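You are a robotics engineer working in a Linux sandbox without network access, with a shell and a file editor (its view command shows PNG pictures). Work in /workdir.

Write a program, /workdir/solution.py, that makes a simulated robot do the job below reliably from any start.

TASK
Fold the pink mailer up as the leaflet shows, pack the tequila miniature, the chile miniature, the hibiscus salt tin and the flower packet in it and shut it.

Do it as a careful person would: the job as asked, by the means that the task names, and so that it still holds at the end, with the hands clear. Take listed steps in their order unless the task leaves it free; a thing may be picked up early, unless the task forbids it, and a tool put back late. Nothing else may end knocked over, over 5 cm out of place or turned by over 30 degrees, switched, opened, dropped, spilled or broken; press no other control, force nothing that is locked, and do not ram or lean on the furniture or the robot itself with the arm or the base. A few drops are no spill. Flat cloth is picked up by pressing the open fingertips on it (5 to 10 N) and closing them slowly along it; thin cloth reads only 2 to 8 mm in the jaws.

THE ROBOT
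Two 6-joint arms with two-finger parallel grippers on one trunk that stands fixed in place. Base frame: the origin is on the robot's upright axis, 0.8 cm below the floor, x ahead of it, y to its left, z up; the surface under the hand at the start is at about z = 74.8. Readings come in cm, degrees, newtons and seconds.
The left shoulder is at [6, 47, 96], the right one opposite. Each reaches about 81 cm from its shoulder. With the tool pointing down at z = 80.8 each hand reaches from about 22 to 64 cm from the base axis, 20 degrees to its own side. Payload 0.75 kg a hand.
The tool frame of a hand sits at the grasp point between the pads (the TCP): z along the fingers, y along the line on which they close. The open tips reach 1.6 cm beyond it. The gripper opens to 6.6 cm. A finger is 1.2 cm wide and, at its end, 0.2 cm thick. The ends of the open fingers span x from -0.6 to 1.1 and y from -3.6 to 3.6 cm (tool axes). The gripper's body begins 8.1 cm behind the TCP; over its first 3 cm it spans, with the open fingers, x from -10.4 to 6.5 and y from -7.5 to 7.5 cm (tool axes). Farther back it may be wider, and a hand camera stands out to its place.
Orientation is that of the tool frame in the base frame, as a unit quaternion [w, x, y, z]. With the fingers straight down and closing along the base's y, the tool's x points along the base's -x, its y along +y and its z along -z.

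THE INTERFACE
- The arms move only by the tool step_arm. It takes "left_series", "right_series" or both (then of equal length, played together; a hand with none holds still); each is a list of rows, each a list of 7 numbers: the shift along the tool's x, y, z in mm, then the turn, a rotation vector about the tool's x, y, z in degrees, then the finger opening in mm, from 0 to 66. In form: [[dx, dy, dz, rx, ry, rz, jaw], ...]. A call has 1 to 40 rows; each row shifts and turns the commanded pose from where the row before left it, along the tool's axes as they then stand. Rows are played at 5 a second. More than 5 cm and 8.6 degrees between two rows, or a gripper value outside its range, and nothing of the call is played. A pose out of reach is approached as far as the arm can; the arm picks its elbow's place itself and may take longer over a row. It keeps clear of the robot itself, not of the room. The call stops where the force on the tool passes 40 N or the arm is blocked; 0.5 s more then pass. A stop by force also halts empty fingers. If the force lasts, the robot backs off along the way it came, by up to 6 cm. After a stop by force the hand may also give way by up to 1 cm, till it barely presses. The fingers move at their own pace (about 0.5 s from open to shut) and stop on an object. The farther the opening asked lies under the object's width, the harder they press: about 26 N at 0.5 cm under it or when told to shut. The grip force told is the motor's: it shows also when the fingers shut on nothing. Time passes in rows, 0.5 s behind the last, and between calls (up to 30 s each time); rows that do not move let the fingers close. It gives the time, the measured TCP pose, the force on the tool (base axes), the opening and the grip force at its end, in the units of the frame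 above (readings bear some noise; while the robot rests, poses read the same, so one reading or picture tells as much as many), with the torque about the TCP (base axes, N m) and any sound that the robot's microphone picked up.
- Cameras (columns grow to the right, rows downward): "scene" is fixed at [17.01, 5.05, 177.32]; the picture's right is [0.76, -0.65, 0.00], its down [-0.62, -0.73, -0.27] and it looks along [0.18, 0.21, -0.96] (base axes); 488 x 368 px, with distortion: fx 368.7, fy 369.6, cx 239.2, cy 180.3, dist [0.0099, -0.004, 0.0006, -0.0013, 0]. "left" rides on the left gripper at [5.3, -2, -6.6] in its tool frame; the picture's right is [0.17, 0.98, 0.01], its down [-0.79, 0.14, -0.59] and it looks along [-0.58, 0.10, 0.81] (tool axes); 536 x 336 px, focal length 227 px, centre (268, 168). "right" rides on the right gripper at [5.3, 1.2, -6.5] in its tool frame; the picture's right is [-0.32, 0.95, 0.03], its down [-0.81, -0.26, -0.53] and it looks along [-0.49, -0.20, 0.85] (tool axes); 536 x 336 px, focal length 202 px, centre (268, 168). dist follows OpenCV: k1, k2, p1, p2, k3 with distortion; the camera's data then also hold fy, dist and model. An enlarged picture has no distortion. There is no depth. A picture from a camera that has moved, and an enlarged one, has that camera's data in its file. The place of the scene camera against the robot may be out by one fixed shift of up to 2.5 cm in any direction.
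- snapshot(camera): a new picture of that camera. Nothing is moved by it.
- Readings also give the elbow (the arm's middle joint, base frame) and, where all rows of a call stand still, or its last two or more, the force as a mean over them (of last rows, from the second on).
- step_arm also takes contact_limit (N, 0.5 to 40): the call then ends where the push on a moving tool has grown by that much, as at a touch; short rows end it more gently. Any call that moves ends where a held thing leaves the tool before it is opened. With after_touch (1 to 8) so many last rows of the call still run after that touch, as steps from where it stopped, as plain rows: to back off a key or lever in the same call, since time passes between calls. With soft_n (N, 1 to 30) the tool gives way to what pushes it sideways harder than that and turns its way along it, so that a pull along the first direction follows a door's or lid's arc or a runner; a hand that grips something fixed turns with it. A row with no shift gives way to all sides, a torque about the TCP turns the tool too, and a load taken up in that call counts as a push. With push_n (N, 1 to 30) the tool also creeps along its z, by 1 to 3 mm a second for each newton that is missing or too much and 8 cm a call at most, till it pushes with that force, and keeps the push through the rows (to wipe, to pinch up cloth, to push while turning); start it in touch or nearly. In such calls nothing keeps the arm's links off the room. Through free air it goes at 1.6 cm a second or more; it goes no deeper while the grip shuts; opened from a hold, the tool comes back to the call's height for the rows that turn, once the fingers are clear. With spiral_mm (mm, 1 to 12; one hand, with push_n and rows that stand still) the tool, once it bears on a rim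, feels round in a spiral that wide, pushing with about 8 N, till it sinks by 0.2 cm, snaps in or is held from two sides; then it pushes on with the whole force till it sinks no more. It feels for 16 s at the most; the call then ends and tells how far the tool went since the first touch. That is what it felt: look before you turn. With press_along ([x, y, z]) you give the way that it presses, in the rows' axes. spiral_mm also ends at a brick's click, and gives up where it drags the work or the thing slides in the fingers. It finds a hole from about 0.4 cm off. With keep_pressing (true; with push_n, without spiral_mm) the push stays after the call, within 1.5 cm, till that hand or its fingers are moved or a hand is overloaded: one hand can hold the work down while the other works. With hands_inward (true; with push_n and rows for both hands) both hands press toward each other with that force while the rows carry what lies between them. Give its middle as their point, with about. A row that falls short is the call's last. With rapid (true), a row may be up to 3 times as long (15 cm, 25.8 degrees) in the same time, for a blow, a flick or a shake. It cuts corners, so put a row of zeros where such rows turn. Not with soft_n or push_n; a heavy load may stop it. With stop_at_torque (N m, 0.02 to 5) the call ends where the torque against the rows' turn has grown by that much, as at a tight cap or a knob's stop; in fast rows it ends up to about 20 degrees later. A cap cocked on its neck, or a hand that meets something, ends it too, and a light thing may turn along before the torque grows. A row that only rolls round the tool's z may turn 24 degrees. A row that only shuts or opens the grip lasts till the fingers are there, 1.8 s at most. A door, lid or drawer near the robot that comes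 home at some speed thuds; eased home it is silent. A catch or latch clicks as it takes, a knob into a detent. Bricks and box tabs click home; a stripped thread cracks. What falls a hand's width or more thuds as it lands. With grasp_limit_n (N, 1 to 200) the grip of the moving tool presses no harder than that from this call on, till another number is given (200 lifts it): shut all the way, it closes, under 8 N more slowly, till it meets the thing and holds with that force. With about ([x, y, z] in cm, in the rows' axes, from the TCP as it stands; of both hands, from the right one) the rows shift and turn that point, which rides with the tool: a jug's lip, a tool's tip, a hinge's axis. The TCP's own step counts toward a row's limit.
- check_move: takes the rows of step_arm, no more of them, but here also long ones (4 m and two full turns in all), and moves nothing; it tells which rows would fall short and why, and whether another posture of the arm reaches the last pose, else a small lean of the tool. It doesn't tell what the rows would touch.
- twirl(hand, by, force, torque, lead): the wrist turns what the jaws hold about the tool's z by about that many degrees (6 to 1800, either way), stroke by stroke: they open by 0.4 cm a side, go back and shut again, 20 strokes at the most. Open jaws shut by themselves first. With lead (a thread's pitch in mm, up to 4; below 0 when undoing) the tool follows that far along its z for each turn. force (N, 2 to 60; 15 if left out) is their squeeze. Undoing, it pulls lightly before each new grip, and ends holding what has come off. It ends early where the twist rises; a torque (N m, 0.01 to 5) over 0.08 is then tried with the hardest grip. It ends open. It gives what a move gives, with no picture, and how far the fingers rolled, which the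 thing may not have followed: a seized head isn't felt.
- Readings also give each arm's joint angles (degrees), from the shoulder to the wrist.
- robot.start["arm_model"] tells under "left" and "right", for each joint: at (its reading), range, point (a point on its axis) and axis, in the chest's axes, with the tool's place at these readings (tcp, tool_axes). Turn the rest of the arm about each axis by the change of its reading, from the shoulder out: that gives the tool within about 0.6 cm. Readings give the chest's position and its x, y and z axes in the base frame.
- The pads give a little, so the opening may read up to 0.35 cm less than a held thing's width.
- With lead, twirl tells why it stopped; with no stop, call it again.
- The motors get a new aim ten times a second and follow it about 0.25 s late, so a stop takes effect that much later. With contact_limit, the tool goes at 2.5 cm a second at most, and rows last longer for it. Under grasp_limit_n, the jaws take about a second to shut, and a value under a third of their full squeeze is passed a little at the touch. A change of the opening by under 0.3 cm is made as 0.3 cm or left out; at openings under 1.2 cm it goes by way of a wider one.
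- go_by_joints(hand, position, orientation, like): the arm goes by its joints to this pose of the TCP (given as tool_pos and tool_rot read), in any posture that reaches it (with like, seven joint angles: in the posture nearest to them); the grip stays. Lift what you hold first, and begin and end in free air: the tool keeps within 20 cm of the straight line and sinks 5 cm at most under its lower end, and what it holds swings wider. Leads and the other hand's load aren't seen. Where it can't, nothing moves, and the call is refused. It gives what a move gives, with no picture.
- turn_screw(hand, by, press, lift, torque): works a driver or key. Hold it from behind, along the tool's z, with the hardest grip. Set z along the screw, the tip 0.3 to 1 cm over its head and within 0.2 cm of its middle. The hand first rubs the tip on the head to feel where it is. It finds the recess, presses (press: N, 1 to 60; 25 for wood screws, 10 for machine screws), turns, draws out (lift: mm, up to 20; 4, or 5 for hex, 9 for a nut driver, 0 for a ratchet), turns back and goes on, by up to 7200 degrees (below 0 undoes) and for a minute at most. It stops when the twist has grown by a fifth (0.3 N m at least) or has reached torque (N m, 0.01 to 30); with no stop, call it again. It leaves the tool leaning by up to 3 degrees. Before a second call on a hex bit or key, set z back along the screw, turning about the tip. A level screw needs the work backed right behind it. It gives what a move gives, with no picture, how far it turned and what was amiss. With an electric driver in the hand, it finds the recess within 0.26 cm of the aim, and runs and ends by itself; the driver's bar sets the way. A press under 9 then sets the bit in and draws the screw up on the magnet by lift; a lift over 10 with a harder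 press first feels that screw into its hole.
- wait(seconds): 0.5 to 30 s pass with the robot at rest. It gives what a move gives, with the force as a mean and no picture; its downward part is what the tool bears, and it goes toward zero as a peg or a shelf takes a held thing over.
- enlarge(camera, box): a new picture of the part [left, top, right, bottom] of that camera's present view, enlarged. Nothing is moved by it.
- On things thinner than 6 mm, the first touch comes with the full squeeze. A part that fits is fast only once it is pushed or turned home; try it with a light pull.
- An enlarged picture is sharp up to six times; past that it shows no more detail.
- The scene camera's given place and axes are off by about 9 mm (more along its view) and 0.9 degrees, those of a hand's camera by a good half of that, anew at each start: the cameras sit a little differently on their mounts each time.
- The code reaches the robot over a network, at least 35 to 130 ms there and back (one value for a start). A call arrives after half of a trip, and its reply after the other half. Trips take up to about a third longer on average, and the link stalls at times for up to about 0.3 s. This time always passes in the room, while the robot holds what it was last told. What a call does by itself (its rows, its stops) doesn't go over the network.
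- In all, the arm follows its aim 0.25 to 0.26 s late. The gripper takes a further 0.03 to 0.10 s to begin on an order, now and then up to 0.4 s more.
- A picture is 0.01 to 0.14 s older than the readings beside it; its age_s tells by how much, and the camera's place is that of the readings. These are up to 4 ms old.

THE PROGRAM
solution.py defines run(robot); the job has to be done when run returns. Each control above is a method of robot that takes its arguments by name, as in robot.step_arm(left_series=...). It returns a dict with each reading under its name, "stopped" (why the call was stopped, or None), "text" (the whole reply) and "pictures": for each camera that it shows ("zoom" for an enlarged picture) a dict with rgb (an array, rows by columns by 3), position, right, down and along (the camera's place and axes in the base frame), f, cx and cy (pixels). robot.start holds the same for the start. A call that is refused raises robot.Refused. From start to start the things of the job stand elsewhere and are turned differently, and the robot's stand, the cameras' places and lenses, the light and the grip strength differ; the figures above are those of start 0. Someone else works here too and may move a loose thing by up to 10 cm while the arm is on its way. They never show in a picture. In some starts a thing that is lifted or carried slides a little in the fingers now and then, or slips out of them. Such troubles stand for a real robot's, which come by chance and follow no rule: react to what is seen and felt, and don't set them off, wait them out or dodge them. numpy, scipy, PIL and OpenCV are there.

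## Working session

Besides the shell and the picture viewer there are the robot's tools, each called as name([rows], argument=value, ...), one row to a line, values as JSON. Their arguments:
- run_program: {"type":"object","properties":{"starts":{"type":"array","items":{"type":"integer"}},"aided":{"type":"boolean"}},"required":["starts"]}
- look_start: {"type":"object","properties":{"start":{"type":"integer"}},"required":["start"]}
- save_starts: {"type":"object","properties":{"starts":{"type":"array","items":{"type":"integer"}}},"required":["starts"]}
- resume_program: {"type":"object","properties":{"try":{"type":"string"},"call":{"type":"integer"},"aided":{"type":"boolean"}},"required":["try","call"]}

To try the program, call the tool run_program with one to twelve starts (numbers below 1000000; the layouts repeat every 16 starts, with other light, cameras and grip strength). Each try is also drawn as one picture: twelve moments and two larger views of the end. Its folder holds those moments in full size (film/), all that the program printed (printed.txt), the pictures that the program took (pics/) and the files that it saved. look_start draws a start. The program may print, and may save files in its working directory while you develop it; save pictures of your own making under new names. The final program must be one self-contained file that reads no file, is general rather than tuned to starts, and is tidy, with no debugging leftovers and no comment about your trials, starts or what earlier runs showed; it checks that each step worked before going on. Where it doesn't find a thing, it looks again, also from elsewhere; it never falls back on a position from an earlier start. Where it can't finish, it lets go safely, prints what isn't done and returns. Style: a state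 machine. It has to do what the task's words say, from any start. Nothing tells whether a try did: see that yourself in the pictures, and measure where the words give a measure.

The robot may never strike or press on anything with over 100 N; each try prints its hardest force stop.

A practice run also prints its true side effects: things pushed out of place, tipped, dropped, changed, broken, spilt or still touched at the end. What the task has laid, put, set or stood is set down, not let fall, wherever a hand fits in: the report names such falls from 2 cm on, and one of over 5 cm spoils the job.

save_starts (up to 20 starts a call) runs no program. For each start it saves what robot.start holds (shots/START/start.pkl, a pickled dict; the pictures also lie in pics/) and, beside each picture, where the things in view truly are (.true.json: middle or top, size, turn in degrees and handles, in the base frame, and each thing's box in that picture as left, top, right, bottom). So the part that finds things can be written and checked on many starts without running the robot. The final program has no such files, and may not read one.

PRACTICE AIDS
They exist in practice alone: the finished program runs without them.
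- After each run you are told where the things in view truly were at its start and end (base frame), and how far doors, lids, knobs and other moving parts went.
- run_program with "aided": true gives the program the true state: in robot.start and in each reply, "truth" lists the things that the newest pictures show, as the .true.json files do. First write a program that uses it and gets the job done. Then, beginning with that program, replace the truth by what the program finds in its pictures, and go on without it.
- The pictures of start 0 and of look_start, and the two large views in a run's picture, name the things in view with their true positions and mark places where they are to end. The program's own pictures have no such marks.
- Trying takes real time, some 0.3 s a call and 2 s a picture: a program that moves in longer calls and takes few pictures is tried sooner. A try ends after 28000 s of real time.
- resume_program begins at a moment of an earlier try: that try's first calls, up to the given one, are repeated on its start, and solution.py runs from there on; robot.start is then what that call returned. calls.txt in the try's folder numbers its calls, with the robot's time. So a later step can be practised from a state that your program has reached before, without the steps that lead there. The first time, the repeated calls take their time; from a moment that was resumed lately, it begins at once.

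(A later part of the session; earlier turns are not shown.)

run_program(starts=[32,33,34,36,38,39,41,43,44,45,46,47], aided=true)

```text
start 32: the program ran to its end; ended at 1136 s after 623 calls; force stops 0; side effects: none; picture: runs/078_start32/film.png
truly, at the start (base frame, cm): pink mailer middle [42.5, 23.2, 75.0], turned 86.0 degrees; tequila miniature middle [30.9, -17.4, 75.7], turned 110.0 degrees; pink mailer inside top [42.1, 23.2, 75.1], turned 86.0 degrees; chile miniature middle [24.7, 41.4, 75.7], turned 115.0 degrees; hibiscus salt tin middle [53.8, -7.2, 75.7], turned 24.0 degrees; flower packet middle [60.6, 41.7, 75.8], turned -106.0 degrees; pink mailer left inner wall middle [41.0, 3.6, 75.0], turned to 0.0 degrees (shut 90.0, open 0.0); pink mailer left wall top middle [41.3, 7.0, 75.0], turned to 0.0 degrees (shut 90.0, open 0.0); pink mailer left outer wall middle [41.5, 10.3, 75.0], turned to -0.0 degrees (shut 90.0, open 0.0); pink mailer left back ear middle [32.8, 11.8, 75.0], turned to 0.0 degrees (shut 90.0, open 0.0); pink mailer right wall top middle [43.6, 39.5, 75.0], turned to 0.0 degrees (shut 90.0, open 0.0); pink mailer right inner wall middle [43.9, 42.8, 75.0], turned to 0.0 degrees (shut 90.0, open 0.0); pink mailer right outer wall middle [43.4, 36.1, 75.0], turned to -0.0 degrees (shut 90.0, open 0.0); pink mailer right back ear middle [34.5, 35.9, 75.0], turned to 0.0 degrees (shut 90.0, open 0.0); pink mailer left lid wing middle [23.9, 13.6, 75.0], turned to 0.0 degrees (shut 90.0, open 0.0); pink mailer left front ear middle [50.4, 10.5, 75.0], turned to -0.0 degrees (shut 90.0, open 0.0)
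truly, at the end (base frame, cm): pink mailer middle [36.6, 6.4, 75.0], turned -96.0 degrees; pink mailer right wall top middle [35.6, -3.1, 81.1], turned to 92.3 degrees (shut 90.0, open 0.0); pink mailer left wall top middle [37.6, 15.8, 81.1], turned to 82.3 degrees (shut 90.0, open 0.0); pink mailer right outer wall middle [35.6, -3.4, 78.1], turned to 89.6 degrees (shut 90.0, open 0.0); pink mailer left front ear middle [34.3, 16.2, 77.9], turned to 89.5 degrees (shut 90.0, open 0.0); pink mailer left outer wall middle [37.6, 16.2, 78.1], turned to 89.6 degrees (shut 90.0, open 0.0); pink mailer right lid wing middle [35.7, -2.3, 78.6], turned to 89.0 degrees (shut 90.0, open 0.0); pink mailer right inner wall middle [35.7, -2.7, 78.1], turned to 87.0 degrees (shut 90.0, open 0.0); pink mailer left inner wall middle [37.5, 15.4, 78.2], turned to 96.9 degrees (shut 90.0, open 0.0); vodka bottle middle [35.6, -57.5, 93.0], turned -47.0 degrees; pink mailer lid middle [36.6, 6.3, 80.8], turned to 91.1 degrees (shut 90.0, open 0.0); pink mailer front wall middle [30.7, 7.0, 78.0], turned to 89.2 degrees (shut 90.0, open 0.0); pink mailer tuck flap middle [31.0, 6.9, 77.9], turned to 88.5 degrees (shut 90.0, open 0.0)
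truly, parts that move: pink mailer left inner wall turns from 90 (shut) to 0 (open) degrees: 0 at the start, 0 to 104.6 on the way, 96.9 at the end; pink mailer left wall top turns from 90 (shut) to 0 (open) degrees: 0 at the start, -1.3 to 99 on the way, 82.3 at the end; pink mailer left outer wall turns from 90 (shut) to 0 (open) degrees: -0 at the start, -0.1 to 90.4 on the way, 89.6 at the end; pink mailer left back ear turns from 90 (shut) to 0 (open) degrees: 0 at the start, -14.8 to 141.7 on the way, 89.5 at the end; pink mailer right wall top turns from 90 (shut) to 0 (open) degrees: 0 at the start, 0 to 98.3 on the way, 92.3 at the end; pink mailer right inner wall turns from 90 (shut) to 0 (open) degrees: 0 at the start, -2.7 to 110.8 on the way, 87 at the end; pink mailer right outer wall turns from 90 (shut) to 0 (open) degrees: -0 at the start, -0 to 90.4 on the way, 89.6 at the end; pink mailer right back ear turns from 90 (shut) to 0 (open) degrees: 0 at the start, -14.8 to 141.3 on the way, 89.5 at the end

start 33: the program ran to its end; ended at 708 s after 411 calls; force stops 0; side effects: none; picture: runs/078_start33/film.png
truly, at the start (base frame, cm): pink mailer middle [30.9, 24.3, 75.1], turned -102.0 degrees; tequila miniature middle [36.8, -13.8, 75.8], turned 98.0 degrees; pink mailer inside top [31.3, 24.2, 75.3], turned -102.0 degrees; chile miniature middle [43.0, -0.8, 75.8], turned -175.0 degrees; hibiscus salt tin middle [32.1, 51.8, 75.8], turned 100.0 degrees; flower packet middle [39.8, 55.1, 75.9], turned 7.0 degrees; pink mailer right inner wall middle [26.9, 5.1, 75.1], turned to 0.0 degrees (shut 90.0, open 0.0); pink mailer right back ear middle [37.1, 10.6, 75.1], turned to 0.0 degrees (shut 90.0, open 0.0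); pink mailer right wall top middle [27.6, 8.4, 75.1], turned to 0.0 degrees (shut 90.0, open 0.0); pink mailer right outer wall middle [28.3, 11.7, 75.1], turned to -0.0 degrees (shut 90.0, open 0.0); pink mailer right lid wing middle [46.1, 9.9, 75.1], turned to 0.0 degrees (shut 90.0, open 0.0); pink mailer back wall middle [39.7, 22.4, 75.1], turned to -0.0 degrees (shut 90.0, open 0.0); pink mailer lid middle [48.3, 20.6, 75.1], turned to -0.0 degrees (shut 90.0, open 0.0); pink mailer left wall top middle [34.3, 40.2, 75.1], turned to 0.0 degrees (shut 90.0, open 0.0); pink mailer left front ear middle [24.8, 38.0, 75.1], turned to -0.0 degrees (shut 90.0, open 0.0); pink mailer left inner wall middle [35.0, 43.5, 75.1], turned to 0.0 degrees (shut 90.0, open 0.0)
truly, at the end (base frame, cm): pink mailer middle [35.8, 13.6, 75.1], turned -88.0 degrees; tequila miniature middle [25.3, -9.8, 75.8], turned 10.0 degrees; pink mailer inside top [36.2, 13.7, 75.3], turned -88.0 degrees; chile miniature middle [54.9, -13.4, 75.8], turned -145.0 degrees; hibiscus salt tin middle [32.1, 51.8, 75.8], turned 100.0 degrees; flower packet middle [39.8, 55.1, 75.9], turned 7.0 degrees; pink mailer left lid wing middle [42.6, 24.9, 87.0], turned to 0.8 degrees (shut 90.0, open 0.0); pink mailer left inner wall middle [34.9, 33.2, 75.1], turned to -0.0 degrees (shut 90.0, open 0.0); pink mailer tuck flap middle [44.1, 14.0, 95.2], turned to -1.1 degrees (shut 90.0, open 0.0); pink mailer left front ear middle [29.0, 25.5, 78.0], turned to -0.7 degrees (shut 90.0, open 0.0); pink mailer left back ear middle [41.5, 26.0, 78.0], turned to -0.7 degrees (shut 90.0, open 0.0); pink mailer left wall top middle [35.1, 29.9, 75.1], turned to -0.0 degrees (shut 90.0, open 0.0); pink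 mailer left outer wall middle [35.2, 26.5, 75.1], turned to 0.0 degrees (shut 90.0, open 0.0); pink mailer lid middle [43.1, 14.0, 86.9], turned to 1.0 degrees (shut 90.0, open 0.0); pink mailer right inner wall middle [36.3, 0.7, 83.5], turned to 19.9 degrees (shut 90.0, open 0.0); pink mailer right wall top middle [36.3, 0.0, 80.2], turned to 32.7 degrees (shut 90.0, open 0.0)
truly, parts that move: pink mailer right inner wall turns from 90 (shut) to 0 (open) degrees: 0 at the start, 0 to 42.9 on the way, 19.9 at the end; pink mailer right back ear turns from 90 (shut) to 0 (open) degrees: 0 at the start, -0.8 to 144.9 on the way, 86.4 at the end; pink mailer right wall top turns from 90 (shut) to 0 (open) degrees: 0 at the start, -1 to 58.5 on the way, 32.7 at the end; pink mailer right outer wall turns from 90 (shut) to 0 (open) degrees: -0 at the start, -0 to 90.5 on the way, 61 at the end; pink mailer right lid wing turns from 90 (shut) to 0 (open) degrees: 0 at the start, -0.1 to 0 on the way, -0.1 at the end; pink mailer back wall turns from 90 (shut) to 0 (open) degrees: -0 at the start, -0 to 140.8 on the way, 82.5 at the end; pink mailer lid turns from 90 (shut) to 0 (open) degrees: -0 at the start, -18 to 31.2 on the way, 1 at the end; pink mailer left wall top turns from 90 (shut) to 0 (open) degrees: 0 at the start, 0 to 0 on the way, -0 at the end
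front_wall: the front wall stands at 46 degrees
roll_side: the right hand cannot reach [34.8  6.7 78.8]
roll_side: the right hand cannot reach [34.6  6.1 78.4]
roll_side: the right hand cannot reach [34.6  6.  78.4]
roll_side: the right hand cannot reach [34.5  6.  78.4]
Not done: the step "roll_side" and those after it.

start 34: the program ran to its end; ended at 755 s after 472 calls; force stops 0; side effects: none; picture: runs/078_start34/film.png
truly, at the start (base frame, cm): pink mailer middle [33.3, 10.9, 75.0], turned -62.0 degrees; tequila miniature middle [39.2, 41.6, 75.7], turned 13.0 degrees; pink mailer inside top [33.7, 11.1, 75.1], turned -62.0 degrees; chile miniature middle [47.6, -13.5, 75.7], turned 60.0 degrees; hibiscus salt tin middle [55.8, 39.6, 75.8], turned -11.0 degrees; flower packet middle [30.3, -12.3, 75.8], turned -153.0 degrees; pink mailer right outer wall middle [39.5, -0.4, 75.0], turned to -0.0 degrees (shut 90.0, open 0.0); pink mailer right front ear middle [31.3, -3.9, 75.0], turned to -0.0 degrees (shut 90.0, open 0.0); pink mailer right wall top middle [41.1, -3.4, 75.0], turned to 0.0 degrees (shut 90.0, open 0.0); pink mailer right inner wall middle [42.7, -6.3, 75.0], turned to 0.0 degrees (shut 90.0, open 0.0); pink mailer front wall middle [25.5, 6.7, 75.0], turned to 0.0 degrees (shut 90.0, open 0.0); pink mailer left lid wing middle [43.8, 29.0, 75.0], turned to 0.0 degrees (shut 90.0, open 0.0); pink mailer right back ear middle [46.8, 4.5, 75.0], turned to 0.0 degrees (shut 90.0, open 0.0); pink mailer left back ear middle [35.3, 25.8, 75.0], turned to 0.0 degrees (shut 90.0, open 0.0); pink mailer back wall middle [41.2, 15.2, 75.0], turned to -0.0 degrees (shut 90.0, open 0.0); pink mailer lid middle [48.9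, 19.4, 75.0], turned to -0.0 degrees (shut 90.0, open 0.0)
truly, at the end (base frame, cm): pink mailer middle [36.0, 9.9, 75.0], turned -88.0 degrees; tequila miniature middle [41.1, 45.7, 75.7], turned 71.0 degrees; pink mailer inside top [36.4, 9.9, 75.1], turned -88.0 degrees; chile miniature middle [47.1, -18.0, 75.7], turned 92.0 degrees; hibiscus salt tin middle [55.8, 39.6, 75.8], turned -11.0 degrees; flower packet middle [57.8, -13.6, 75.8], turned -96.0 degrees; pink mailer left lid wing middle [43.5, 21.1, 86.8], turned to 1.3 degrees (shut 90.0, open 0.0); pink mailer left inner wall middle [35.4, 29.5, 75.0], turned to -0.0 degrees (shut 90.0, open 0.0); pink mailer left wall top middle [35.5, 26.1, 75.0], turned to -0.0 degrees (shut 90.0, open 0.0); pink mailer left front ear middle [29.2, 21.8, 77.9], turned to -8.5 degrees (shut 90.0, open 0.0); pink mailer left back ear middle [42.1, 22.2, 77.9], turned to -5.4 degrees (shut 90.0, open 0.0); pink mailer tuck flap middle [45.8, 10.2, 94.9], turned to -1.2 degrees (shut 90.0, open 0.0); pink mailer right inner wall middle [36.4, -2.2, 81.3], turned to 72.5 degrees (shut 90.0, open 0.0); pink mailer right wall top middle [36.5, -4.7, 79.3], turned to 34.1 degrees (shut 90.0, open 0.0); pink mailer left outer wall middle [35.6, 22.8, 75.0], turned to 0.0 degrees (shut 90.0, open 0.0); pink mailer right lid wing middle [44.2, -0.8, 86.8], turned to -0.0 degrees (shut 90.0, open 0.0)
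truly, parts that move: pink mailer right outer wall turns from 90 (shut) to 0 (open) degrees: -0 at the start, -0 to 90.4 on the way, 40.9 at the end; pink mailer right front ear turns from 90 (shut) to 0 (open) degrees: -0 at the start, -20.5 to 153.1 on the way, 91.6 at the end; pink mailer right wall top turns from 90 (shut) to 0 (open) degrees: 0 at the start, -1.3 to 63.2 on the way, 34.1 at the end; pink mailer right inner wall turns from 90 (shut) to 0 (open) degrees: 0 at the start, 0 to 121.5 on the way, 72.5 at the end; pink mailer front wall turns from 90 (shut) to 0 (open) degrees: 0 at the start, 0 to 145.2 on the way, 86.9 at the end; pink mailer left lid wing turns from 90 (shut) to 0 (open) degrees: 0 at the start, -1.9 to 1.6 on the way, 1.3 at the end; pink mailer right back ear turns from 90 (shut) to 0 (open) degrees: 0 at the start, -19.3 to 147.5 on the way, 88.2 at the end; pink mailer left back ear turns from 90 (shut) to 0 (open) degrees: 0 at the start, -19.3 to 0 on the way, -5.4 at the end
front_ear: the right hand has missed the card
front_ear: the right hand has missed the card
front_ear: the right hand has missed the card
front_ear: the right hand has missed the card
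Not done: the step "front_ear" and those after it.

start 36: the program ran to its end; ended at 1027 s after 567 calls; force stops 0; side effects: none; picture: runs/078_start36/film.png
truly, at the start (base frame, cm): pink mailer middle [28.6, 21.3, 74.5], turned -84.0 degrees; tequila miniature middle [31.5, 53.6, 75.2], turned 127.0 degrees; pink mailer inside top [29.0, 21.3, 74.7], turned -84.0 degrees; chile miniature middle [24.5, -16.0, 75.2], turned 130.0 degrees; hibiscus salt tin middle [48.5, -0.5, 75.3], turned -90.0 degrees; flower packet middle [44.9, 46.7, 75.3], turned -113.0 degrees; pink mailer right wall top middle [30.4, 5.1, 74.5], turned to 0.0 degrees (shut 90.0, open 0.0); pink mailer right inner wall middle [30.8, 1.8, 74.5], turned to 0.0 degrees (shut 90.0, open 0.0); pink mailer right outer wall middle [30.0, 8.5, 74.5], turned to -0.0 degrees (shut 90.0, open 0.0); pink mailer right front ear middle [21.2, 8.3, 74.5], turned to -0.0 degrees (shut 90.0, open 0.0); pink mailer right back ear middle [38.7, 10.2, 74.5], turned to 0.0 degrees (shut 90.0, open 0.0); pink mailer front wall middle [19.7, 20.3, 74.5], turned to 0.0 degrees (shut 90.0, open 0.0); pink mailer back wall middle [37.5, 22.3, 74.5], turned to -0.0 degrees (shut 90.0, open 0.0); pink mailer right lid wing middle [47.6, 12.4, 74.5], turned to 0.0 degrees (shut 90.0, open 0.0); pink mailer lid middle [46.2, 23.3, 74.5], turned to -0.0 degrees (shut 90.0, open 0.0); pink mailer left inner wall middle [26.4, 40.8, 74.5], turned to 0.0 degrees (shut 90.0, open 0.0)
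truly, at the end (base frame, cm): pink mailer middle [37.2, 5.9, 74.5], turned -95.0 degrees; vodka bottle middle [40.8, -48.4, 93.9], turned -41.0 degrees; pink mailer right wall top middle [36.3, -3.6, 80.7], turned to 87.9 degrees (shut 90.0, open 0.0); pink mailer left wall top middle [38.1, 15.4, 80.7], turned to 85.4 degrees (shut 90.0, open 0.0); pink mailer right outer wall middle [36.2, -3.9, 77.6], turned to 89.5 degrees (shut 90.0, open 0.0); pink mailer right lid wing middle [36.4, -2.8, 78.2], turned to 89.0 degrees (shut 90.0, open 0.0); pink mailer right inner wall middle [36.3, -3.2, 77.7], turned to 91.4 degrees (shut 90.0, open 0.0); pink mailer left outer wall middle [38.1, 15.7, 77.6], turned to 89.6 degrees (shut 90.0, open 0.0); pink mailer left front ear middle [34.8, 15.7, 77.5], turned to 89.5 degrees (shut 90.0, open 0.0); pink mailer left lid wing middle [38.0, 14.6, 78.2], turned to 89.0 degrees (shut 90.0, open 0.0); pink mailer left inner wall middle [38.0, 15.0, 77.7], turned to 93.9 degrees (shut 90.0, open 0.0); dry vermouth bottle middle [61.9, -44.5, 112.9], turned -81.0 degrees; pink mailer lid middle [37.2, 5.9, 80.4], turned to 91.1 degrees (shut 90.0, open 0.0); leaflet middle [69.1, 25.1, 87.7], turned -81.0 degrees; pink mailer front wall middle [31.2, 6.4, 77.6], turned to 89.2 degrees (shut 90.0, open 0.0); pink mailer tuck flap middle [31.5, 6.4, 77.5], turned to 88.5 degrees (shut 90.0, open 0.0)
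truly, parts that move: pink mailer right wall top turns from 90 (shut) to 0 (open) degrees: 0 at the start, 0 to 98.9 on the way, 87.9 at the end; pink mailer right inner wall turns from 90 (shut) to 0 (open) degrees: 0 at the start, 0 to 105.4 on the way, 91.4 at the end; pink mailer right outer wall turns from 90 (shut) to 0 (open) degrees: -0 at the start, -0 to 90.4 on the way, 89.5 at the end; pink mailer right front ear turns from 90 (shut) to 0 (open) degrees: -0 at the start, -14 to 154 on the way, 89.5 at the end; pink mailer right back ear turns from 90 (shut) to 0 (open) degrees: 0 at the start, -14.7 to 140.1 on the way, 89.5 at the end; pink mailer front wall turns from 90 (shut) to 0 (open) degrees: 0 at the start, 0 to 143 on the way, 89.2 at the end; pink mailer back wall turns from 90 (shut) to 0 (open) degrees: -0 at the start, -0.2 to 143 on the way, 91.2 at the end; pink mailer right lid wing turns from 90 (shut) to 0 (open) degrees: 0 at the start, 0 to 90.5 on the way, 89 at the end
roll_side: the right hand cannot reach [34.6  6.2 77.8]

start 38: the program ran to its end; ended at 1258 s after 728 calls; force stops 0; side effects: none; picture: runs/078_start38/film.png
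truly, at the start (base frame, cm): pink mailer middle [33.6, 8.9, 74.7], turned -71.0 degrees; tequila miniature middle [23.4, -11.4, 75.5], turned 0.0 degrees; pink mailer inside top [34.0, 9.0, 74.9], turned -71.0 degrees; chile miniature middle [33.5, 52.5, 75.5], turned 29.0 degrees; hibiscus salt tin middle [56.0, 29.7, 75.4], turned 24.0 degrees; flower packet middle [50.0, -9.4, 75.5], turned -162.0 degrees; pink mailer right front ear middle [29.3, -5.5, 74.7], turned to -0.0 degrees (shut 90.0, open 0.0); pink mailer right outer wall middle [37.9, -3.3, 74.7], turned to -0.0 degrees (shut 90.0, open 0.0); pink mailer right wall top middle [39.0, -6.5, 74.7], turned to 0.0 degrees (shut 90.0, open 0.0); pink mailer front wall middle [25.2, 5.9, 74.7], turned to 0.0 degrees (shut 90.0, open 0.0); pink mailer right inner wall middle [40.1, -9.7, 74.7], turned to 0.0 degrees (shut 90.0, open 0.0); pink mailer right back ear middle [45.9, 0.3, 74.7], turned to 0.0 degrees (shut 90.0, open 0.0); pink mailer back wall middle [42.1, 11.8, 74.7], turned to -0.0 degrees (shut 90.0, open 0.0); pink mailer left inner wall middle [27.1, 27.4, 74.7], turned to 0.0 degrees (shut 90.0, open 0.0); pink mailer left back ear middle [37.9, 23.2, 74.7], turned to 0.0 degrees (shut 90.0, open 0.0); pink mailer left lid wing middle [46.8, 25.1, 74.7], turned to 0.0 degrees (shut 90.0, open 0.0)
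truly, at the end (base frame, cm): pink mailer middle [37.8, 7.0, 74.7], turned -107.0 degrees; pink mailer right wall top middle [35.0, -2.1, 80.9], turned to 86.5 degrees (shut 90.0, open 0.0); pink mailer left wall top middle [40.7, 16.1, 80.9], turned to 81.1 degrees (shut 90.0, open 0.0); pink mailer left front ear middle [37.5, 17.1, 77.7], turned to 89.5 degrees (shut 90.0, open 0.0); pink mailer right outer wall middle [34.9, -2.4, 77.8], turned to 89.6 degrees (shut 90.0, open 0.0); pink mailer left outer wall middle [40.8, 16.4, 77.8], turned to 89.6 degrees (shut 90.0, open 0.0); pink mailer right lid wing middle [35.3, -1.3, 78.4], turned to 89.0 degrees (shut 90.0, open 0.0); pink mailer right inner wall middle [35.1, -1.7, 77.9], turned to 92.8 degrees (shut 90.0, open 0.0); pink mailer left inner wall middle [40.6, 15.7, 77.9], turned to 98.2 degrees (shut 90.0, open 0.0); pink mailer lid middle [37.9, 7.0, 80.6], turned to 91.1 degrees (shut 90.0, open 0.0); pink mailer front wall middle [32.2, 8.8, 77.8], turned to 89.1 degrees (shut 90.0, open 0.0); pink mailer tuck flap middle [32.5, 8.7, 77.7], turned to 88.5 degrees (shut 90.0, open 0.0); vodka bottle middle [37.6, -61.4, 93.8], turned -117.0 degrees
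truly, parts that move: pink mailer right front ear turns from 90 (shut) to 0 (open) degrees: -0 at the start, -21.7 to 152.3 on the way, 89.5 at the end; pink mailer right outer wall turns from 90 (shut) to 0 (open) degrees: -0 at the start, -0 to 90.4 on the way, 89.6 at the end; pink mailer right wall top turns from 90 (shut) to 0 (open) degrees: 0 at the start, -1 to 98.7 on the way, 86.5 at the end; pink mailer front wall turns from 90 (shut) to 0 (open) degrees: 0 at the start, 0 to 145.7 on the way, 89.1 at the end; pink mailer right inner wall turns from 90 (shut) to 0 (open) degrees: 0 at the start, 0 to 110.9 on the way, 92.8 at the end; pink mailer right back ear turns from 90 (shut) to 0 (open) degrees: 0 at the start, -18.3 to 145.7 on the way, 89.5 at the end; pink mailer back wall turns from 90 (shut) to 0 (open) degrees: -0 at the start, -0 to 144.1 on the way, 91.2 at the end; pink mailer left inner wall turns from 90 (shut) to 0 (open) degrees: 0 at the start, 0 to 110.7 on the way, 98.2 at the end
lead_in: the tuck flap is not behind the front wall
lead_in: the tuck flap is not behind the front wall
lead_in: the tuck flap is not behind the front wall

start 39: the program ran to its end; ended at 1046 s after 598 calls; force stops 0; side effects: none; picture: runs/078_start39/film.png
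truly, at the start (base frame, cm): pink mailer middle [33.4, 22.6, 74.2], turned 26.0 degrees; tequila miniature middle [28.2, -13.4, 74.9], turned 95.0 degrees; pink mailer inside top [33.3, 23.0, 74.3], turned 26.0 degrees; chile miniature middle [54.7, -4.3, 74.9], turned -71.0 degrees; hibiscus salt tin middle [42.5, 49.0, 75.0], turned 180.0 degrees; flower packet middle [57.8, 48.2, 74.9], turned 40.0 degrees; pink mailer left front ear middle [26.5, 9.3, 74.2], turned to -0.0 degrees (shut 90.0, open 0.0); pink mailer front wall middle [37.4, 14.6, 74.2], turned to 0.0 degrees (shut 90.0, open 0.0); pink mailer left outer wall middle [21.9, 16.9, 74.2], turned to -0.0 degrees (shut 90.0, open 0.0); pink mailer left wall top middle [18.9, 15.3, 74.2], turned to -0.0 degrees (shut 90.0, open 0.0); pink mailer left inner wall middle [15.9, 13.9, 74.2], turned to -0.0 degrees (shut 90.0, open 0.0); pink mailer lid middle [25.6, 38.5, 74.2], turned to -0.0 degrees (shut 90.0, open 0.0); pink mailer tuck flap middle [21.8, 46.0, 74.2], turned to -0.0 degrees (shut 90.0, open 0.0); pink mailer right lid wing middle [35.3, 43.4, 74.2], turned to 0.0 degrees (shut 90.0, open 0.0); pink mailer back wall middle [29.5, 30.6, 74.2], turned to -0.0 degrees (shut 90.0, open 0.0); pink mailer left back ear middle [18.7, 25.1, 74.2], turned to 0.0 degrees (shut 90.0, open 0.0)
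truly, at the end (base frame, cm): pink mailer middle [35.8, 6.6, 74.2], turned -94.0 degrees; pink mailer right wall top middle [35.1, -2.9, 80.3], turned to 86.9 degrees (shut 90.0, open 0.0); pink mailer left wall top middle [36.4, 16.1, 80.3], turned to 84.7 degrees (shut 90.0, open 0.0); pink mailer right outer wall middle [35.1, -3.3, 77.3], turned to 89.6 degrees (shut 90.0, open 0.0); pink mailer left outer wall middle [36.5, 16.4, 77.3], turned to 89.6 degrees (shut 90.0, open 0.0); pink mailer right lid wing middle [35.2, -2.1, 77.8], turned to 89.0 degrees (shut 90.0, open 0.0); pink mailer right inner wall middle [35.1, -2.5, 77.3], turned to 92.4 degrees (shut 90.0, open 0.0); pink mailer left lid wing middle [36.4, 15.3, 77.8], turned to 89.0 degrees (shut 90.0, open 0.0); pink mailer left inner wall middle [36.4, 15.7, 77.4], turned to 94.6 degrees (shut 90.0, open 0.0); pink mailer lid middle [35.8, 6.6, 80.1], turned to 91.1 degrees (shut 90.0, open 0.0); vodka bottle middle [49.0, -54.6, 92.3], turned -134.0 degrees; pink mailer front wall middle [29.8, 7.0, 77.2], turned to 89.1 degrees (shut 90.0, open 0.0)
truly, parts that move: pink mailer left front ear turns from 90 (shut) to 0 (open) degrees: -0 at the start, -12.1 to 147.9 on the way, 89.5 at the end; pink mailer front wall turns from 90 (shut) to 0 (open) degrees: 0 at the start, 0 to 142 on the way, 89.1 at the end; pink mailer left outer wall turns from 90 (shut) to 0 (open) degrees: -0 at the start, -0 to 90.4 on the way, 89.6 at the end; pink mailer left wall top turns from 90 (shut) to 0 (open) degrees: -0 at the start, -1.1 to 99.2 on the way, 84.7 at the end; pink mailer left inner wall turns from 90 (shut) to 0 (open) degrees: -0 at the start, -0 to 111 on the way, 94.6 at the end; pink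 mailer lid turns from 90 (shut) to 0 (open) degrees: -0 at the start, -21.3 to 91.1 on the way, 91.1 at the end; pink mailer tuck flap turns from 90 (shut) to 0 (open) degrees: -0 at the start, -11.2 to 122.3 on the way, 88.5 at the end; pink mailer right lid wing turns from 90 (shut) to 0 (open) degrees: 0 at the start, 0 to 90.1 on the way, 89 at the end

start 41: the program ran to its end; ended at 1081 s after 630 calls; force stops 0; side effects: none; picture: runs/078_start41/film.png
truly, at the start (base frame, cm): pink mailer middle [31.8, 16.8, 74.4], turned -39.0 degrees; tequila miniature middle [22.1, 50.1, 75.2], turned 34.0 degrees; pink mailer inside top [32.1, 17.1, 74.5], turned -39.0 degrees; chile miniature middle [27.6, -9.7, 75.2], turned -47.0 degrees; hibiscus salt tin middle [40.2, 48.9, 75.1], turned 177.0 degrees; flower packet middle [42.7, -13.9, 75.2], turned -4.0 degrees; pink mailer front wall middle [26.2, 9.8, 74.4], turned to 0.0 degrees (shut 90.0, open 0.0); pink mailer right front ear middle [35.7, 2.3, 74.4], turned to -0.0 degrees (shut 90.0, open 0.0); pink mailer right outer wall middle [41.9, 8.7, 74.4], turned to -0.0 degrees (shut 90.0, open 0.0); pink mailer left front ear middle [16.8, 17.5, 74.4], turned to -0.0 degrees (shut 90.0, open 0.0); pink mailer right wall top middle [44.5, 6.6, 74.4], turned to 0.0 degrees (shut 90.0, open 0.0); pink mailer right inner wall middle [47.1, 4.5, 74.4], turned to 0.0 degrees (shut 90.0, open 0.0); pink mailer left outer wall middle [21.8, 24.8, 74.4], turned to -0.0 degrees (shut 90.0, open 0.0); pink mailer back wall middle [37.4, 23.8, 74.4], turned to -0.0 degrees (shut 90.0, open 0.0); pink mailer left lid wing middle [34.4, 37.5, 74.4], turned to 0.0 degrees (shut 90.0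, open 0.0); pink mailer right back ear middle [46.8, 16.1, 74.4], turned to 0.0 degrees (shut 90.0, open 0.0)
truly, at the end (base frame, cm): pink mailer middle [35.4, 7.3, 74.4], turned -91.0 degrees; pink mailer left wall top middle [35.6, 16.8, 80.5], turned to 92.8 degrees (shut 90.0, open 0.0); pink mailer right wall top middle [35.2, -2.3, 80.5], turned to 92.4 degrees (shut 90.0, open 0.0); vodka bottle middle [44.0, -48.4, 92.4], turned -101.0 degrees; pink mailer left outer wall middle [35.6, 17.1, 77.4], turned to 89.6 degrees (shut 90.0, open 0.0); pink mailer left inner wall middle [35.5, 16.4, 77.4], turned to 86.5 degrees (shut 90.0, open 0.0); pink mailer right outer wall middle [35.2, -2.6, 77.4], turned to 89.6 degrees (shut 90.0, open 0.0); pink mailer right lid wing middle [35.2, -1.5, 78.0], turned to 89.0 degrees (shut 90.0, open 0.0); pink mailer right inner wall middle [35.2, -1.9, 77.4], turned to 86.9 degrees (shut 90.0, open 0.0); dry vermouth bottle middle [58.1, -50.0, 112.9], turned -136.0 degrees; pink mailer lid middle [35.4, 7.3, 80.2], turned to 91.1 degrees (shut 90.0, open 0.0); pink mailer front wall middle [29.4, 7.4, 77.4], turned to 89.2 degrees (shut 90.0, open 0.0); pink mailer tuck flap middle [29.7, 7.4, 77.3], turned to 88.5 degrees (shut 90.0, open 0.0)
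truly, parts that move: pink mailer front wall turns from 90 (shut) to 0 (open) degrees: 0 at the start, 0 to 144.7 on the way, 89.2 at the end; pink mailer right front ear turns from 90 (shut) to 0 (open) degrees: -0 at the start, -19.1 to 151.5 on the way, 89.5 at the end; pink mailer right outer wall turns from 90 (shut) to 0 (open) degrees: -0 at the start, -0 to 90.4 on the way, 89.6 at the end; pink mailer left front ear turns from 90 (shut) to 0 (open) degrees: -0 at the start, -19.1 to 151.5 on the way, 89.5 at the end; pink mailer right wall top turns from 90 (shut) to 0 (open) degrees: 0 at the start, -0.1 to 98.9 on the way, 92.4 at the end; pink mailer right inner wall turns from 90 (shut) to 0 (open) degrees: 0 at the start, -0.1 to 100.1 on the way, 86.9 at the end; pink mailer left outer wall turns from 90 (shut) to 0 (open) degrees: -0 at the start, -0 to 90.4 on the way, 89.6 at the end; pink mailer back wall turns from 90 (shut) to 0 (open) degrees: -0 at the start, -0.2 to 145 on the way, 91.2 at the end
clear: the right hand cannot reach [ 55.  -17.2  74.9]
recovering: the right hand cannot reach [ 54.9 -17.   74.6]

start 43: the program ran to its end; ended at 750 s after 447 calls; force stops 0; side effects: none; picture: runs/078_start43/film.png
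truly, at the start (base frame, cm): pink mailer middle [30.4, 18.6, 74.7], turned -87.0 degrees; tequila miniature middle [25.1, -8.3, 75.5], turned -39.0 degrees; pink mailer inside top [30.8, 18.6, 74.9], turned -87.0 degrees; chile miniature middle [52.3, 38.9, 75.5], turned -131.0 degrees; hibiscus salt tin middle [29.4, 48.6, 75.4], turned 3.0 degrees; flower packet middle [42.2, -1.4, 75.5], turned -102.0 degrees; pink mailer right outer wall middle [31.0, 5.7, 74.7], turned to -0.0 degrees (shut 90.0, open 0.0); pink mailer right wall top middle [31.2, 2.3, 74.7], turned to 0.0 degrees (shut 90.0, open 0.0); pink mailer right front ear middle [22.2, 6.1, 74.7], turned to -0.0 degrees (shut 90.0, open 0.0); pink mailer right inner wall middle [31.3, -1.0, 74.7], turned to 0.0 degrees (shut 90.0, open 0.0); pink mailer right back ear middle [39.8, 6.9, 74.7], turned to 0.0 degrees (shut 90.0, open 0.0); pink mailer front wall middle [21.5, 18.2, 74.7], turned to 0.0 degrees (shut 90.0, open 0.0); pink mailer back wall middle [39.4, 19.0, 74.7], turned to -0.0 degrees (shut 90.0, open 0.0); pink mailer right lid wing middle [48.8, 8.5, 74.7], turned to 0.0 degrees (shut 90.0, open 0.0); pink mailer lid middle [48.2, 19.4, 74.7], turned to -0.0 degrees (shut 90.0, open 0.0); pink mailer left inner wall middle [29.5, 38.2, 74.7], turned to 0.0 degrees (shut 90.0, open 0.0)
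truly, at the end (base frame, cm): pink mailer middle [35.7, 9.4, 74.7], turned -89.0 degrees; tequila miniature middle [24.7, -20.1, 75.5], turned -7.0 degrees; pink mailer inside top [36.1, 9.4, 74.9], turned -89.0 degrees; chile miniature middle [52.1, 42.1, 75.5], turned -131.0 degrees; hibiscus salt tin middle [29.4, 48.6, 75.4], turned 3.0 degrees; flower packet middle [50.3, -16.9, 75.5], turned -39.0 degrees; pink mailer left lid wing middle [43.3, 20.5, 86.5], turned to 0.2 degrees (shut 90.0, open 0.0); pink mailer left inner wall middle [35.2, 29.0, 74.7], turned to -0.0 degrees (shut 90.0, open 0.0); pink mailer left wall top middle [35.3, 25.7, 74.7], turned to -0.0 degrees (shut 90.0, open 0.0); pink mailer left front ear middle [28.9, 21.3, 77.6], turned to -8.8 degrees (shut 90.0, open 0.0); pink mailer left back ear middle [41.8, 21.6, 77.6], turned to -6.0 degrees (shut 90.0, open 0.0); pink mailer tuck flap middle [45.5, 9.6, 94.6], turned to -1.1 degrees (shut 90.0, open 0.0); pink mailer right inner wall middle [36.0, -2.6, 80.9], turned to 72.0 degrees (shut 90.0, open 0.0); pink mailer right lid wing middle [43.8, -1.4, 86.5], turned to -0.0 degrees (shut 90.0, open 0.0); pink mailer right wall top middle [36.0, -5.1, 79.1], turned to 37.0 degrees (shut 90.0, open 0.0); pink mailer left outer wall middle [35.4, 22.3, 74.7], turned to 0.0 degrees (shut 90.0, open 0.0)
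truly, parts that move: pink mailer right outer wall turns from 90 (shut) to 0 (open) degrees: -0 at the start, -0 to 90.4 on the way, 40.9 at the end; pink mailer right wall top turns from 90 (shut) to 0 (open) degrees: 0 at the start, -1 to 67.5 on the way, 37 at the end; pink mailer right front ear turns from 90 (shut) to 0 (open) degrees: -0 at the start, -21.1 to 151.3 on the way, 89.9 at the end; pink mailer right inner wall turns from 90 (shut) to 0 (open) degrees: 0 at the start, 0 to 120.5 on the way, 72 at the end; pink mailer right back ear turns from 90 (shut) to 0 (open) degrees: 0 at the start, -20 to 150.1 on the way, 89.7 at the end; pink mailer front wall turns from 90 (shut) to 0 (open) degrees: 0 at the start, 0 to 145.4 on the way, 86.6 at the end; pink mailer back wall turns from 90 (shut) to 0 (open) degrees: -0 at the start, -0.1 to 144.8 on the way, 84.2 at the end; pink mailer right lid wing turns from 90 (shut) to 0 (open) degrees: 0 at the start, 0 to 0 on the way, -0 at the end
front_ear: the right hand has missed the card
front_ear: the right hand has missed the card
front_ear: the right hand has missed the card
front_ear: the right hand has missed the card
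Not done: the step "front_ear" and those after it.

start 44: the program ran to its end; ended at 1081 s after 627 calls; force stops 0; side effects: none; picture: runs/078_start44/film.png
truly, at the start (base frame, cm): pink mailer middle [29.5, 22.6, 73.9], turned -102.0 degrees; tequila miniature middle [43.6, -15.3, 74.7], turned -51.0 degrees; pink mailer inside top [29.9, 22.5, 74.1], turned -102.0 degrees; chile miniature middle [34.0, -3.0, 74.7], turned -6.0 degrees; hibiscus salt tin middle [52.9, 36.3, 74.7], turned -37.0 degrees; flower packet middle [40.4, 50.2, 74.7], turned 56.0 degrees; pink mailer right inner wall middle [25.5, 3.4, 73.9], turned to 0.0 degrees (shut 90.0, open 0.0); pink mailer right wall top middle [26.1, 6.7, 73.9], turned to 0.0 degrees (shut 90.0, open 0.0); pink mailer right outer wall middle [26.9, 10.0, 73.9], turned to -0.0 degrees (shut 90.0, open 0.0); pink mailer right back ear middle [35.6, 8.9, 73.9], turned to 0.0 degrees (shut 90.0, open 0.0); pink mailer right front ear middle [18.4, 12.6, 73.9], turned to -0.0 degrees (shut 90.0, open 0.0); pink mailer left inner wall middle [33.6, 41.8, 73.9], turned to 0.0 degrees (shut 90.0, open 0.0); pink mailer left wall top middle [32.9, 38.6, 73.9], turned to 0.0 degrees (shut 90.0, open 0.0); pink mailer right lid wing middle [44.7, 8.2, 73.9], turned to 0.0 degrees (shut 90.0, open 0.0); pink mailer left outer wall middle [32.2, 35.2, 73.9], turned to -0.0 degrees (shut 90.0, open 0.0); pink mailer left back ear middle [40.7, 32.6, 73.9], turned to 0.0 degrees (shut 90.0, open 0.0)
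truly, at the end (base frame, cm): pink mailer middle [35.3, 6.3, 73.9], turned -96.0 degrees; pink mailer right wall top middle [34.3, -3.1, 80.1], turned to 87.5 degrees (shut 90.0, open 0.0); pink mailer left wall top middle [36.4, 15.8, 80.1], turned to 87.5 degrees (shut 90.0, open 0.0); vodka bottle middle [35.5, -53.5, 91.9], turned -85.0 degrees; pink mailer left outer wall middle [36.4, 16.1, 77.0], turned to 89.6 degrees (shut 90.0, open 0.0); pink mailer right outer wall middle [34.3, -3.5, 77.0], turned to 89.6 degrees (shut 90.0, open 0.0); pink mailer right lid wing middle [34.4, -2.4, 77.6], turned to 89.0 degrees (shut 90.0, open 0.0); pink mailer left lid wing middle [36.3, 15.0, 77.6], turned to 89.0 degrees (shut 90.0, open 0.0); pink mailer left inner wall middle [36.4, 15.4, 77.1], turned to 91.8 degrees (shut 90.0, open 0.0); pink mailer right inner wall middle [34.3, -2.8, 77.1], turned to 91.8 degrees (shut 90.0, open 0.0); pink mailer lid middle [35.4, 6.3, 79.8], turned to 91.1 degrees (shut 90.0, open 0.0); dry vermouth bottle middle [57.9, -52.8, 111.1], turned -139.0 degrees
truly, parts that move: pink mailer right inner wall turns from 90 (shut) to 0 (open) degrees: 0 at the start, 0 to 110.5 on the way, 91.8 at the end; pink mailer right wall top turns from 90 (shut) to 0 (open) degrees: 0 at the start, 0 to 98.1 on the way, 87.5 at the end; pink mailer right outer wall turns from 90 (shut) to 0 (open) degrees: -0 at the start, -0 to 90.4 on the way, 89.6 at the end; pink mailer right back ear turns from 90 (shut) to 0 (open) degrees: 0 at the start, -13.8 to 144.2 on the way, 89.5 at the end; pink mailer right front ear turns from 90 (shut) to 0 (open) degrees: -0 at the start, -17.8 to 152.7 on the way, 89.5 at the end; pink mailer left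 inner wall turns from 90 (shut) to 0 (open) degrees: 0 at the start, 0 to 110.6 on the way, 91.8 at the end; pink mailer left wall top turns from 90 (shut) to 0 (open) degrees: 0 at the start, -0.9 to 99 on the way, 87.5 at the end; pink mailer right lid wing turns from 90 (shut) to 0 (open) degrees: 0 at the start, 0 to 90.7 on the way, 89 at the end

start 45: the program ran to its end; ended at 981 s after 572 calls; force stops 0; side effects: none; picture: runs/078_start45/film.png
truly, at the start (base frame, cm): pink mailer middle [48.4, 13.1, 73.4], turned 38.0 degrees; tequila miniature middle [31.2, -11.7, 74.1], turned 154.0 degrees; pink mailer inside top [48.1, 13.5, 73.5], turned 38.0 degrees; chile miniature middle [51.3, 44.7, 74.1], turned -52.0 degrees; hibiscus salt tin middle [51.3, -16.3, 74.1], turned -93.0 degrees; flower packet middle [36.2, 45.8, 74.1], turned 24.0 degrees; pink mailer tuck flap middle [32.2, 33.7, 73.4], turned to -0.0 degrees (shut 90.0, open 0.0); pink mailer lid middle [37.4, 27.1, 73.4], turned to -0.0 degrees (shut 90.0, open 0.0); pink mailer right lid wing middle [46.0, 33.9, 73.4], turned to 0.0 degrees (shut 90.0, open 0.0); pink mailer left lid wing middle [28.7, 20.4, 73.4], turned to 0.0 degrees (shut 90.0, open 0.0); pink mailer back wall middle [42.8, 20.2, 73.4], turned to -0.0 degrees (shut 90.0, open 0.0); pink mailer right back ear middle [52.5, 27.6, 73.4], turned to 0.0 degrees (shut 90.0, open 0.0); pink mailer left back ear middle [33.4, 12.6, 73.4], turned to 0.0 degrees (shut 90.0, open 0.0); pink mailer left inner wall middle [32.9, 1.0, 73.4], turned to 0.0 degrees (shut 90.0, open 0.0); pink mailer left wall top middle [35.5, 3.1, 73.4], turned to 0.0 degrees (shut 90.0, open 0.0); pink mailer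 left outer wall middle [38.2, 5.2, 73.4], turned to -0.0 degrees (shut 90.0, open 0.0)
truly, at the end (base frame, cm): pink mailer middle [36.9, 6.2, 73.4], turned -96.0 degrees; pink mailer right wall top middle [35.8, -3.3, 79.5], turned to 87.3 degrees (shut 90.0, open 0.0); pink mailer left wall top middle [38.0, 15.6, 79.5], turned to 81.8 degrees (shut 90.0, open 0.0); pink mailer right front ear middle [32.5, -2.9, 76.3], turned to 89.5 degrees (shut 90.0, open 0.0); pink mailer left outer wall middle [38.0, 16.0, 76.4], turned to 89.6 degrees (shut 90.0, open 0.0); pink mailer right outer wall middle [35.8, -3.6, 76.4], turned to 89.6 degrees (shut 90.0, open 0.0); pink mailer right lid wing middle [36.0, -2.5, 77.0], turned to 89.0 degrees (shut 90.0, open 0.0); pink mailer left lid wing middle [37.9, 14.9, 77.0], turned to 89.0 degrees (shut 90.0, open 0.0); pink mailer left inner wall middle [37.9, 15.3, 76.6], turned to 97.5 degrees (shut 90.0, open 0.0); pink mailer right inner wall middle [35.9, -2.9, 76.5], turned to 92.0 degrees (shut 90.0, open 0.0); vodka bottle middle [42.9, -56.2, 91.6], turned -156.0 degrees; pink mailer lid middle [36.9, 6.2, 79.2], turned to 91.2 degrees (shut 90.0, open 0.0)
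truly, parts that move: pink mailer tuck flap turns from 90 (shut) to 0 (open) degrees: -0 at the start, -10.7 to 126.9 on the way, 88.4 at the end; pink mailer lid turns from 90 (shut) to 0 (open) degrees: -0 at the start, -21.7 to 91.2 on the way, 91.2 at the end; pink mailer right lid wing turns from 90 (shut) to 0 (open) degrees: 0 at the start, 0 to 89.7 on the way, 89 at the end; pink mailer left lid wing turns from 90 (shut) to 0 (open) degrees: 0 at the start, -1.7 to 90.1 on the way, 89 at the end; pink mailer back wall turns from 90 (shut) to 0 (open) degrees: -0 at the start, -0.2 to 142.6 on the way, 91.1 at the end; pink mailer right back ear turns from 90 (shut) to 0 (open) degrees: 0 at the start, -13.9 to 144.3 on the way, 89.5 at the end; pink mailer left back ear turns from 90 (shut) to 0 (open) degrees: 0 at the start, -13.9 to 136.6 on the way, 89.5 at the end; pink mailer left inner wall turns from 90 (shut) to 0 (open) degrees: 0 at the start, 0 to 109.7 on the way, 97.5 at the end

start 46: the program ran to its end; ended at 1232 s after 762 calls; force stops 1, the hardest at 40 N; side effects: none; picture: runs/078_start46/film.png
truly, at the start (base frame, cm): pink mailer middle [34.9, 19.8, 74.2], turned -85.0 degrees; tequila miniature middle [38.5, -9.8, 74.9], turned -103.0 degrees; pink mailer inside top [35.3, 19.8, 74.3], turned -85.0 degrees; chile miniature middle [27.8, -14.3, 74.9], turned 0.0 degrees; hibiscus salt tin middle [51.9, 41.4, 75.0], turned 97.0 degrees; flower packet middle [33.3, 49.5, 75.0], turned 95.0 degrees; pink mailer right front ear middle [27.1, 7.0, 74.2], turned to -0.0 degrees (shut 90.0, open 0.0); pink mailer right wall top middle [36.2, 3.6, 74.2], turned to 0.0 degrees (shut 90.0, open 0.0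); pink mailer right outer wall middle [36.0, 7.0, 74.2], turned to -0.0 degrees (shut 90.0, open 0.0); pink mailer right inner wall middle [36.5, 0.3, 74.2], turned to 0.0 degrees (shut 90.0, open 0.0); pink mailer front wall middle [26.0, 19.1, 74.2], turned to 0.0 degrees (shut 90.0, open 0.0); pink mailer right back ear middle [44.7, 8.5, 74.2], turned to 0.0 degrees (shut 90.0, open 0.0); pink mailer left outer wall middle [33.9, 32.7, 74.2], turned to -0.0 degrees (shut 90.0, open 0.0); pink mailer left wall top middle [33.6, 36.0, 74.2], turned to 0.0 degrees (shut 90.0, open 0.0); pink mailer left front ear middle [25.1, 31.2, 74.2], turned to -0.0 degrees (shut 90.0, open 0.0); pink mailer left inner wall middle [33.3, 39.4, 74.2], turned to 0.0 degrees (shut 90.0, open 0.0)
truly, at the end (base frame, cm): pink mailer middle [37.9, 3.1, 74.2], turned -72.0 degrees; chile miniature middle [38.2, -0.4, 76.9], turned 112.0 degrees; pink mailer right wall top middle [40.8, -6.0, 80.3], turned to 88.1 degrees (shut 90.0, open 0.0); pink mailer right front ear middle [37.6, -7.0, 77.1], turned to 89.5 degrees (shut 90.0, open 0.0); pink mailer right lid wing middle [40.4, -5.3, 78.2], turned to 88.9 degrees (shut 90.0, open 0.0); pink mailer right outer wall middle [40.9, -6.3, 77.3], turned to 89.5 degrees (shut 90.0, open 0.0); pink mailer right inner wall middle [40.7, -5.6, 77.3], turned to 91.3 degrees (shut 90.0, open 0.0); pink mailer tuck flap middle [32.5, 1.3, 77.9], turned to 92.3 degrees (shut 90.0, open 0.0); pink mailer left wall top middle [35.0, 12.1, 80.3], turned to 88.2 degrees (shut 90.0, open 0.0); pink mailer front wall middle [32.2, 1.3, 77.2], turned to 89.2 degrees (shut 90.0, open 0.0); pink mailer lid middle [37.9, 3.1, 80.4], turned to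 87.2 degrees (shut 90.0, open 0.0); pink mailer left outer wall middle [34.9, 12.5, 77.3], turned to 89.5 degrees (shut 90.0, open 0.0); pink mailer left lid wing middle [35.1, 11.4, 78.2], turned to 88.9 degrees (shut 90.0, open 0.0); vodka bottle middle [48.6, -53.7, 93.6], turned -95.0 degrees
truly, parts that move: pink mailer right front ear turns from 90 (shut) to 0 (open) degrees: -0 at the start, -17.1 to 153.4 on the way, 89.5 at the end; pink mailer right wall top turns from 90 (shut) to 0 (open) degrees: 0 at the start, 0 to 98.5 on the way, 88.1 at the end; pink mailer right outer wall turns from 90 (shut) to 0 (open) degrees: -0 at the start, -0 to 90.4 on the way, 89.5 at the end; pink mailer right inner wall turns from 90 (shut) to 0 (open) degrees: 0 at the start, 0 to 110.5 on the way, 91.3 at the end; pink mailer front wall turns from 90 (shut) to 0 (open) degrees: 0 at the start, 0 to 143.9 on the way, 89.2 at the end; pink mailer right back ear turns from 90 (shut) to 0 (open) degrees: 0 at the start, -11.5 to 148 on the way, 89.5 at the end; pink mailer left outer wall turns from 90 (shut) to 0 (open) degrees: -0 at the start, -0 to 90.5 on the way, 89.5 at the end; pink mailer left wall top turns from 90 (shut) to 0 (open) degrees: 0 at the start, 0 to 99.2 on the way, 88.2 at the end
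place: stopped in row 11 (left hand): the force on the tool passed its limit at 40 N (the readings are from after the stop); the commanded pose is now the measured one
pack: stopped in row 39 (right hand): the held thing left the tool; the commanded pose is now the measured one
pack: the right hand cannot reach [ 55.4 -15.5  75. ]
lead_in: the tuck flap is not behind the front wall
tuck: the left hand has missed the card
tuck: the left hand has missed the card
tuck: the left hand cannot reach [29.  11.8 77.4]
tuck: the left hand cannot reach [29.1 11.9 77.4]
Not done: the step "tuck" and those after it.

start 47: the program ran to its end; ended at 1090 s after 660 calls; force stops 0; side effects: none; picture: runs/078_start47/film.png
truly, at the start (base frame, cm): pink mailer middle [29.7, 21.7, 73.9], turned -90.0 degrees; tequila miniature middle [26.6, 51.1, 74.7], turned -84.0 degrees; pink mailer inside top [30.1, 21.7, 74.0], turned -90.0 degrees; chile miniature middle [33.6, -13.4, 74.7], turned -150.0 degrees; hibiscus salt tin middle [50.9, 48.4, 74.6], turned 25.0 degrees; flower packet middle [22.9, -11.1, 74.6], turned -52.0 degrees; pink mailer left inner wall middle [29.8, 41.3, 73.9], turned to 0.0 degrees (shut 90.0, open 0.0); pink mailer left back ear middle [38.6, 33.7, 73.9], turned to 0.0 degrees (shut 90.0, open 0.0); pink mailer left wall top middle [29.8, 38.0, 73.9], turned to 0.0 degrees (shut 90.0, open 0.0); pink mailer left outer wall middle [29.8, 34.6, 73.9], turned to -0.0 degrees (shut 90.0, open 0.0); pink mailer left lid wing middle [47.6, 32.5, 73.9], turned to 0.0 degrees (shut 90.0, open 0.0); pink mailer right inner wall middle [29.5, 2.1, 73.9], turned to 0.0 degrees (shut 90.0, open 0.0); pink mailer left front ear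 middle [21.0, 33.9, 73.9], turned to -0.0 degrees (shut 90.0, open 0.0); pink mailer right wall top middle [29.6, 5.4, 73.9], turned to 0.0 degrees (shut 90.0, open 0.0); pink mailer back wall middle [38.7, 21.6, 73.9], turned to -0.0 degrees (shut 90.0, open 0.0); pink mailer right outer wall middle [29.6, 8.8, 73.9], turned to -0.0 degrees (shut 90.0, open 0.0)
truly, at the end (base frame, cm): pink mailer middle [37.2, 6.2, 73.9], turned -93.0 degrees; vodka bottle middle [42.5, -48.1, 92.0], turned -125.0 degrees; dry vermouth bottle middle [56.1, -44.3, 111.7], turned -110.0 degrees; pink mailer right wall top middle [36.7, -3.3, 80.0], turned to 86.6 degrees (shut 90.0, open 0.0); pink mailer left wall top middle [37.6, 15.7, 80.0], turned to 86.2 degrees (shut 90.0, open 0.0); pink mailer right outer wall middle [36.7, -3.6, 76.9], turned to 89.6 degrees (shut 90.0, open 0.0); pink mailer right lid wing middle [36.8, -2.5, 77.5], turned to 89.0 degrees (shut 90.0, open 0.0); pink mailer left outer wall middle [37.7, 16.0, 76.9], turned to 89.6 degrees (shut 90.0, open 0.0); pink mailer right inner wall middle [36.7, -2.9, 77.0], turned to 92.8 degrees (shut 90.0, open 0.0); pink mailer left inner wall middle [37.6, 15.3, 77.0], turned to 93.1 degrees (shut 90.0, open 0.0); pink mailer lid middle [37.2, 6.2, 79.7], turned to 91.1 degrees (shut 90.0, open 0.0); pink mailer front wall middle [31.2, 6.5, 76.9], turned to 89.2 degrees (shut 90.0, open 0.0); pink mailer tuck flap middle [31.5, 6.5, 76.8], turned to 88.5 degrees (shut 90.0, open 0.0)
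truly, parts that move: pink mailer left inner wall turns from 90 (shut) to 0 (open) degrees: 0 at the start, -0.3 to 110.1 on the way, 93.1 at the end; pink mailer left back ear turns from 90 (shut) to 0 (open) degrees: 0 at the start, -14.6 to 151.8 on the way, 89.5 at the end; pink mailer left wall top turns from 90 (shut) to 0 (open) degrees: 0 at the start, -1.2 to 99 on the way, 86.2 at the end; pink mailer left outer wall turns from 90 (shut) to 0 (open) degrees: -0 at the start, -0 to 90.4 on the way, 89.6 at the end; pink mailer left lid wing turns from 90 (shut) to 0 (open) degrees: 0 at the start, -2 to 89.6 on the way, 89 at the end; pink mailer right inner wall turns from 90 (shut) to 0 (open) degrees: 0 at the start, 0 to 102.4 on the way, 92.8 at the end; pink mailer left front ear turns from 90 (shut) to 0 (open) degrees: -0 at the start, -12.4 to 151.5 on the way, 89.5 at the end; pink mailer right wall top turns from 90 (shut) to 0 (open) degrees: 0 at the start, 0 to 97.5 on the way, 86.6 at the end
pack: stopped in row 8 (left hand): the held thing left the tool; the commanded pose is now the measured one
pack: the hibiscus salt tin is not where it was
```

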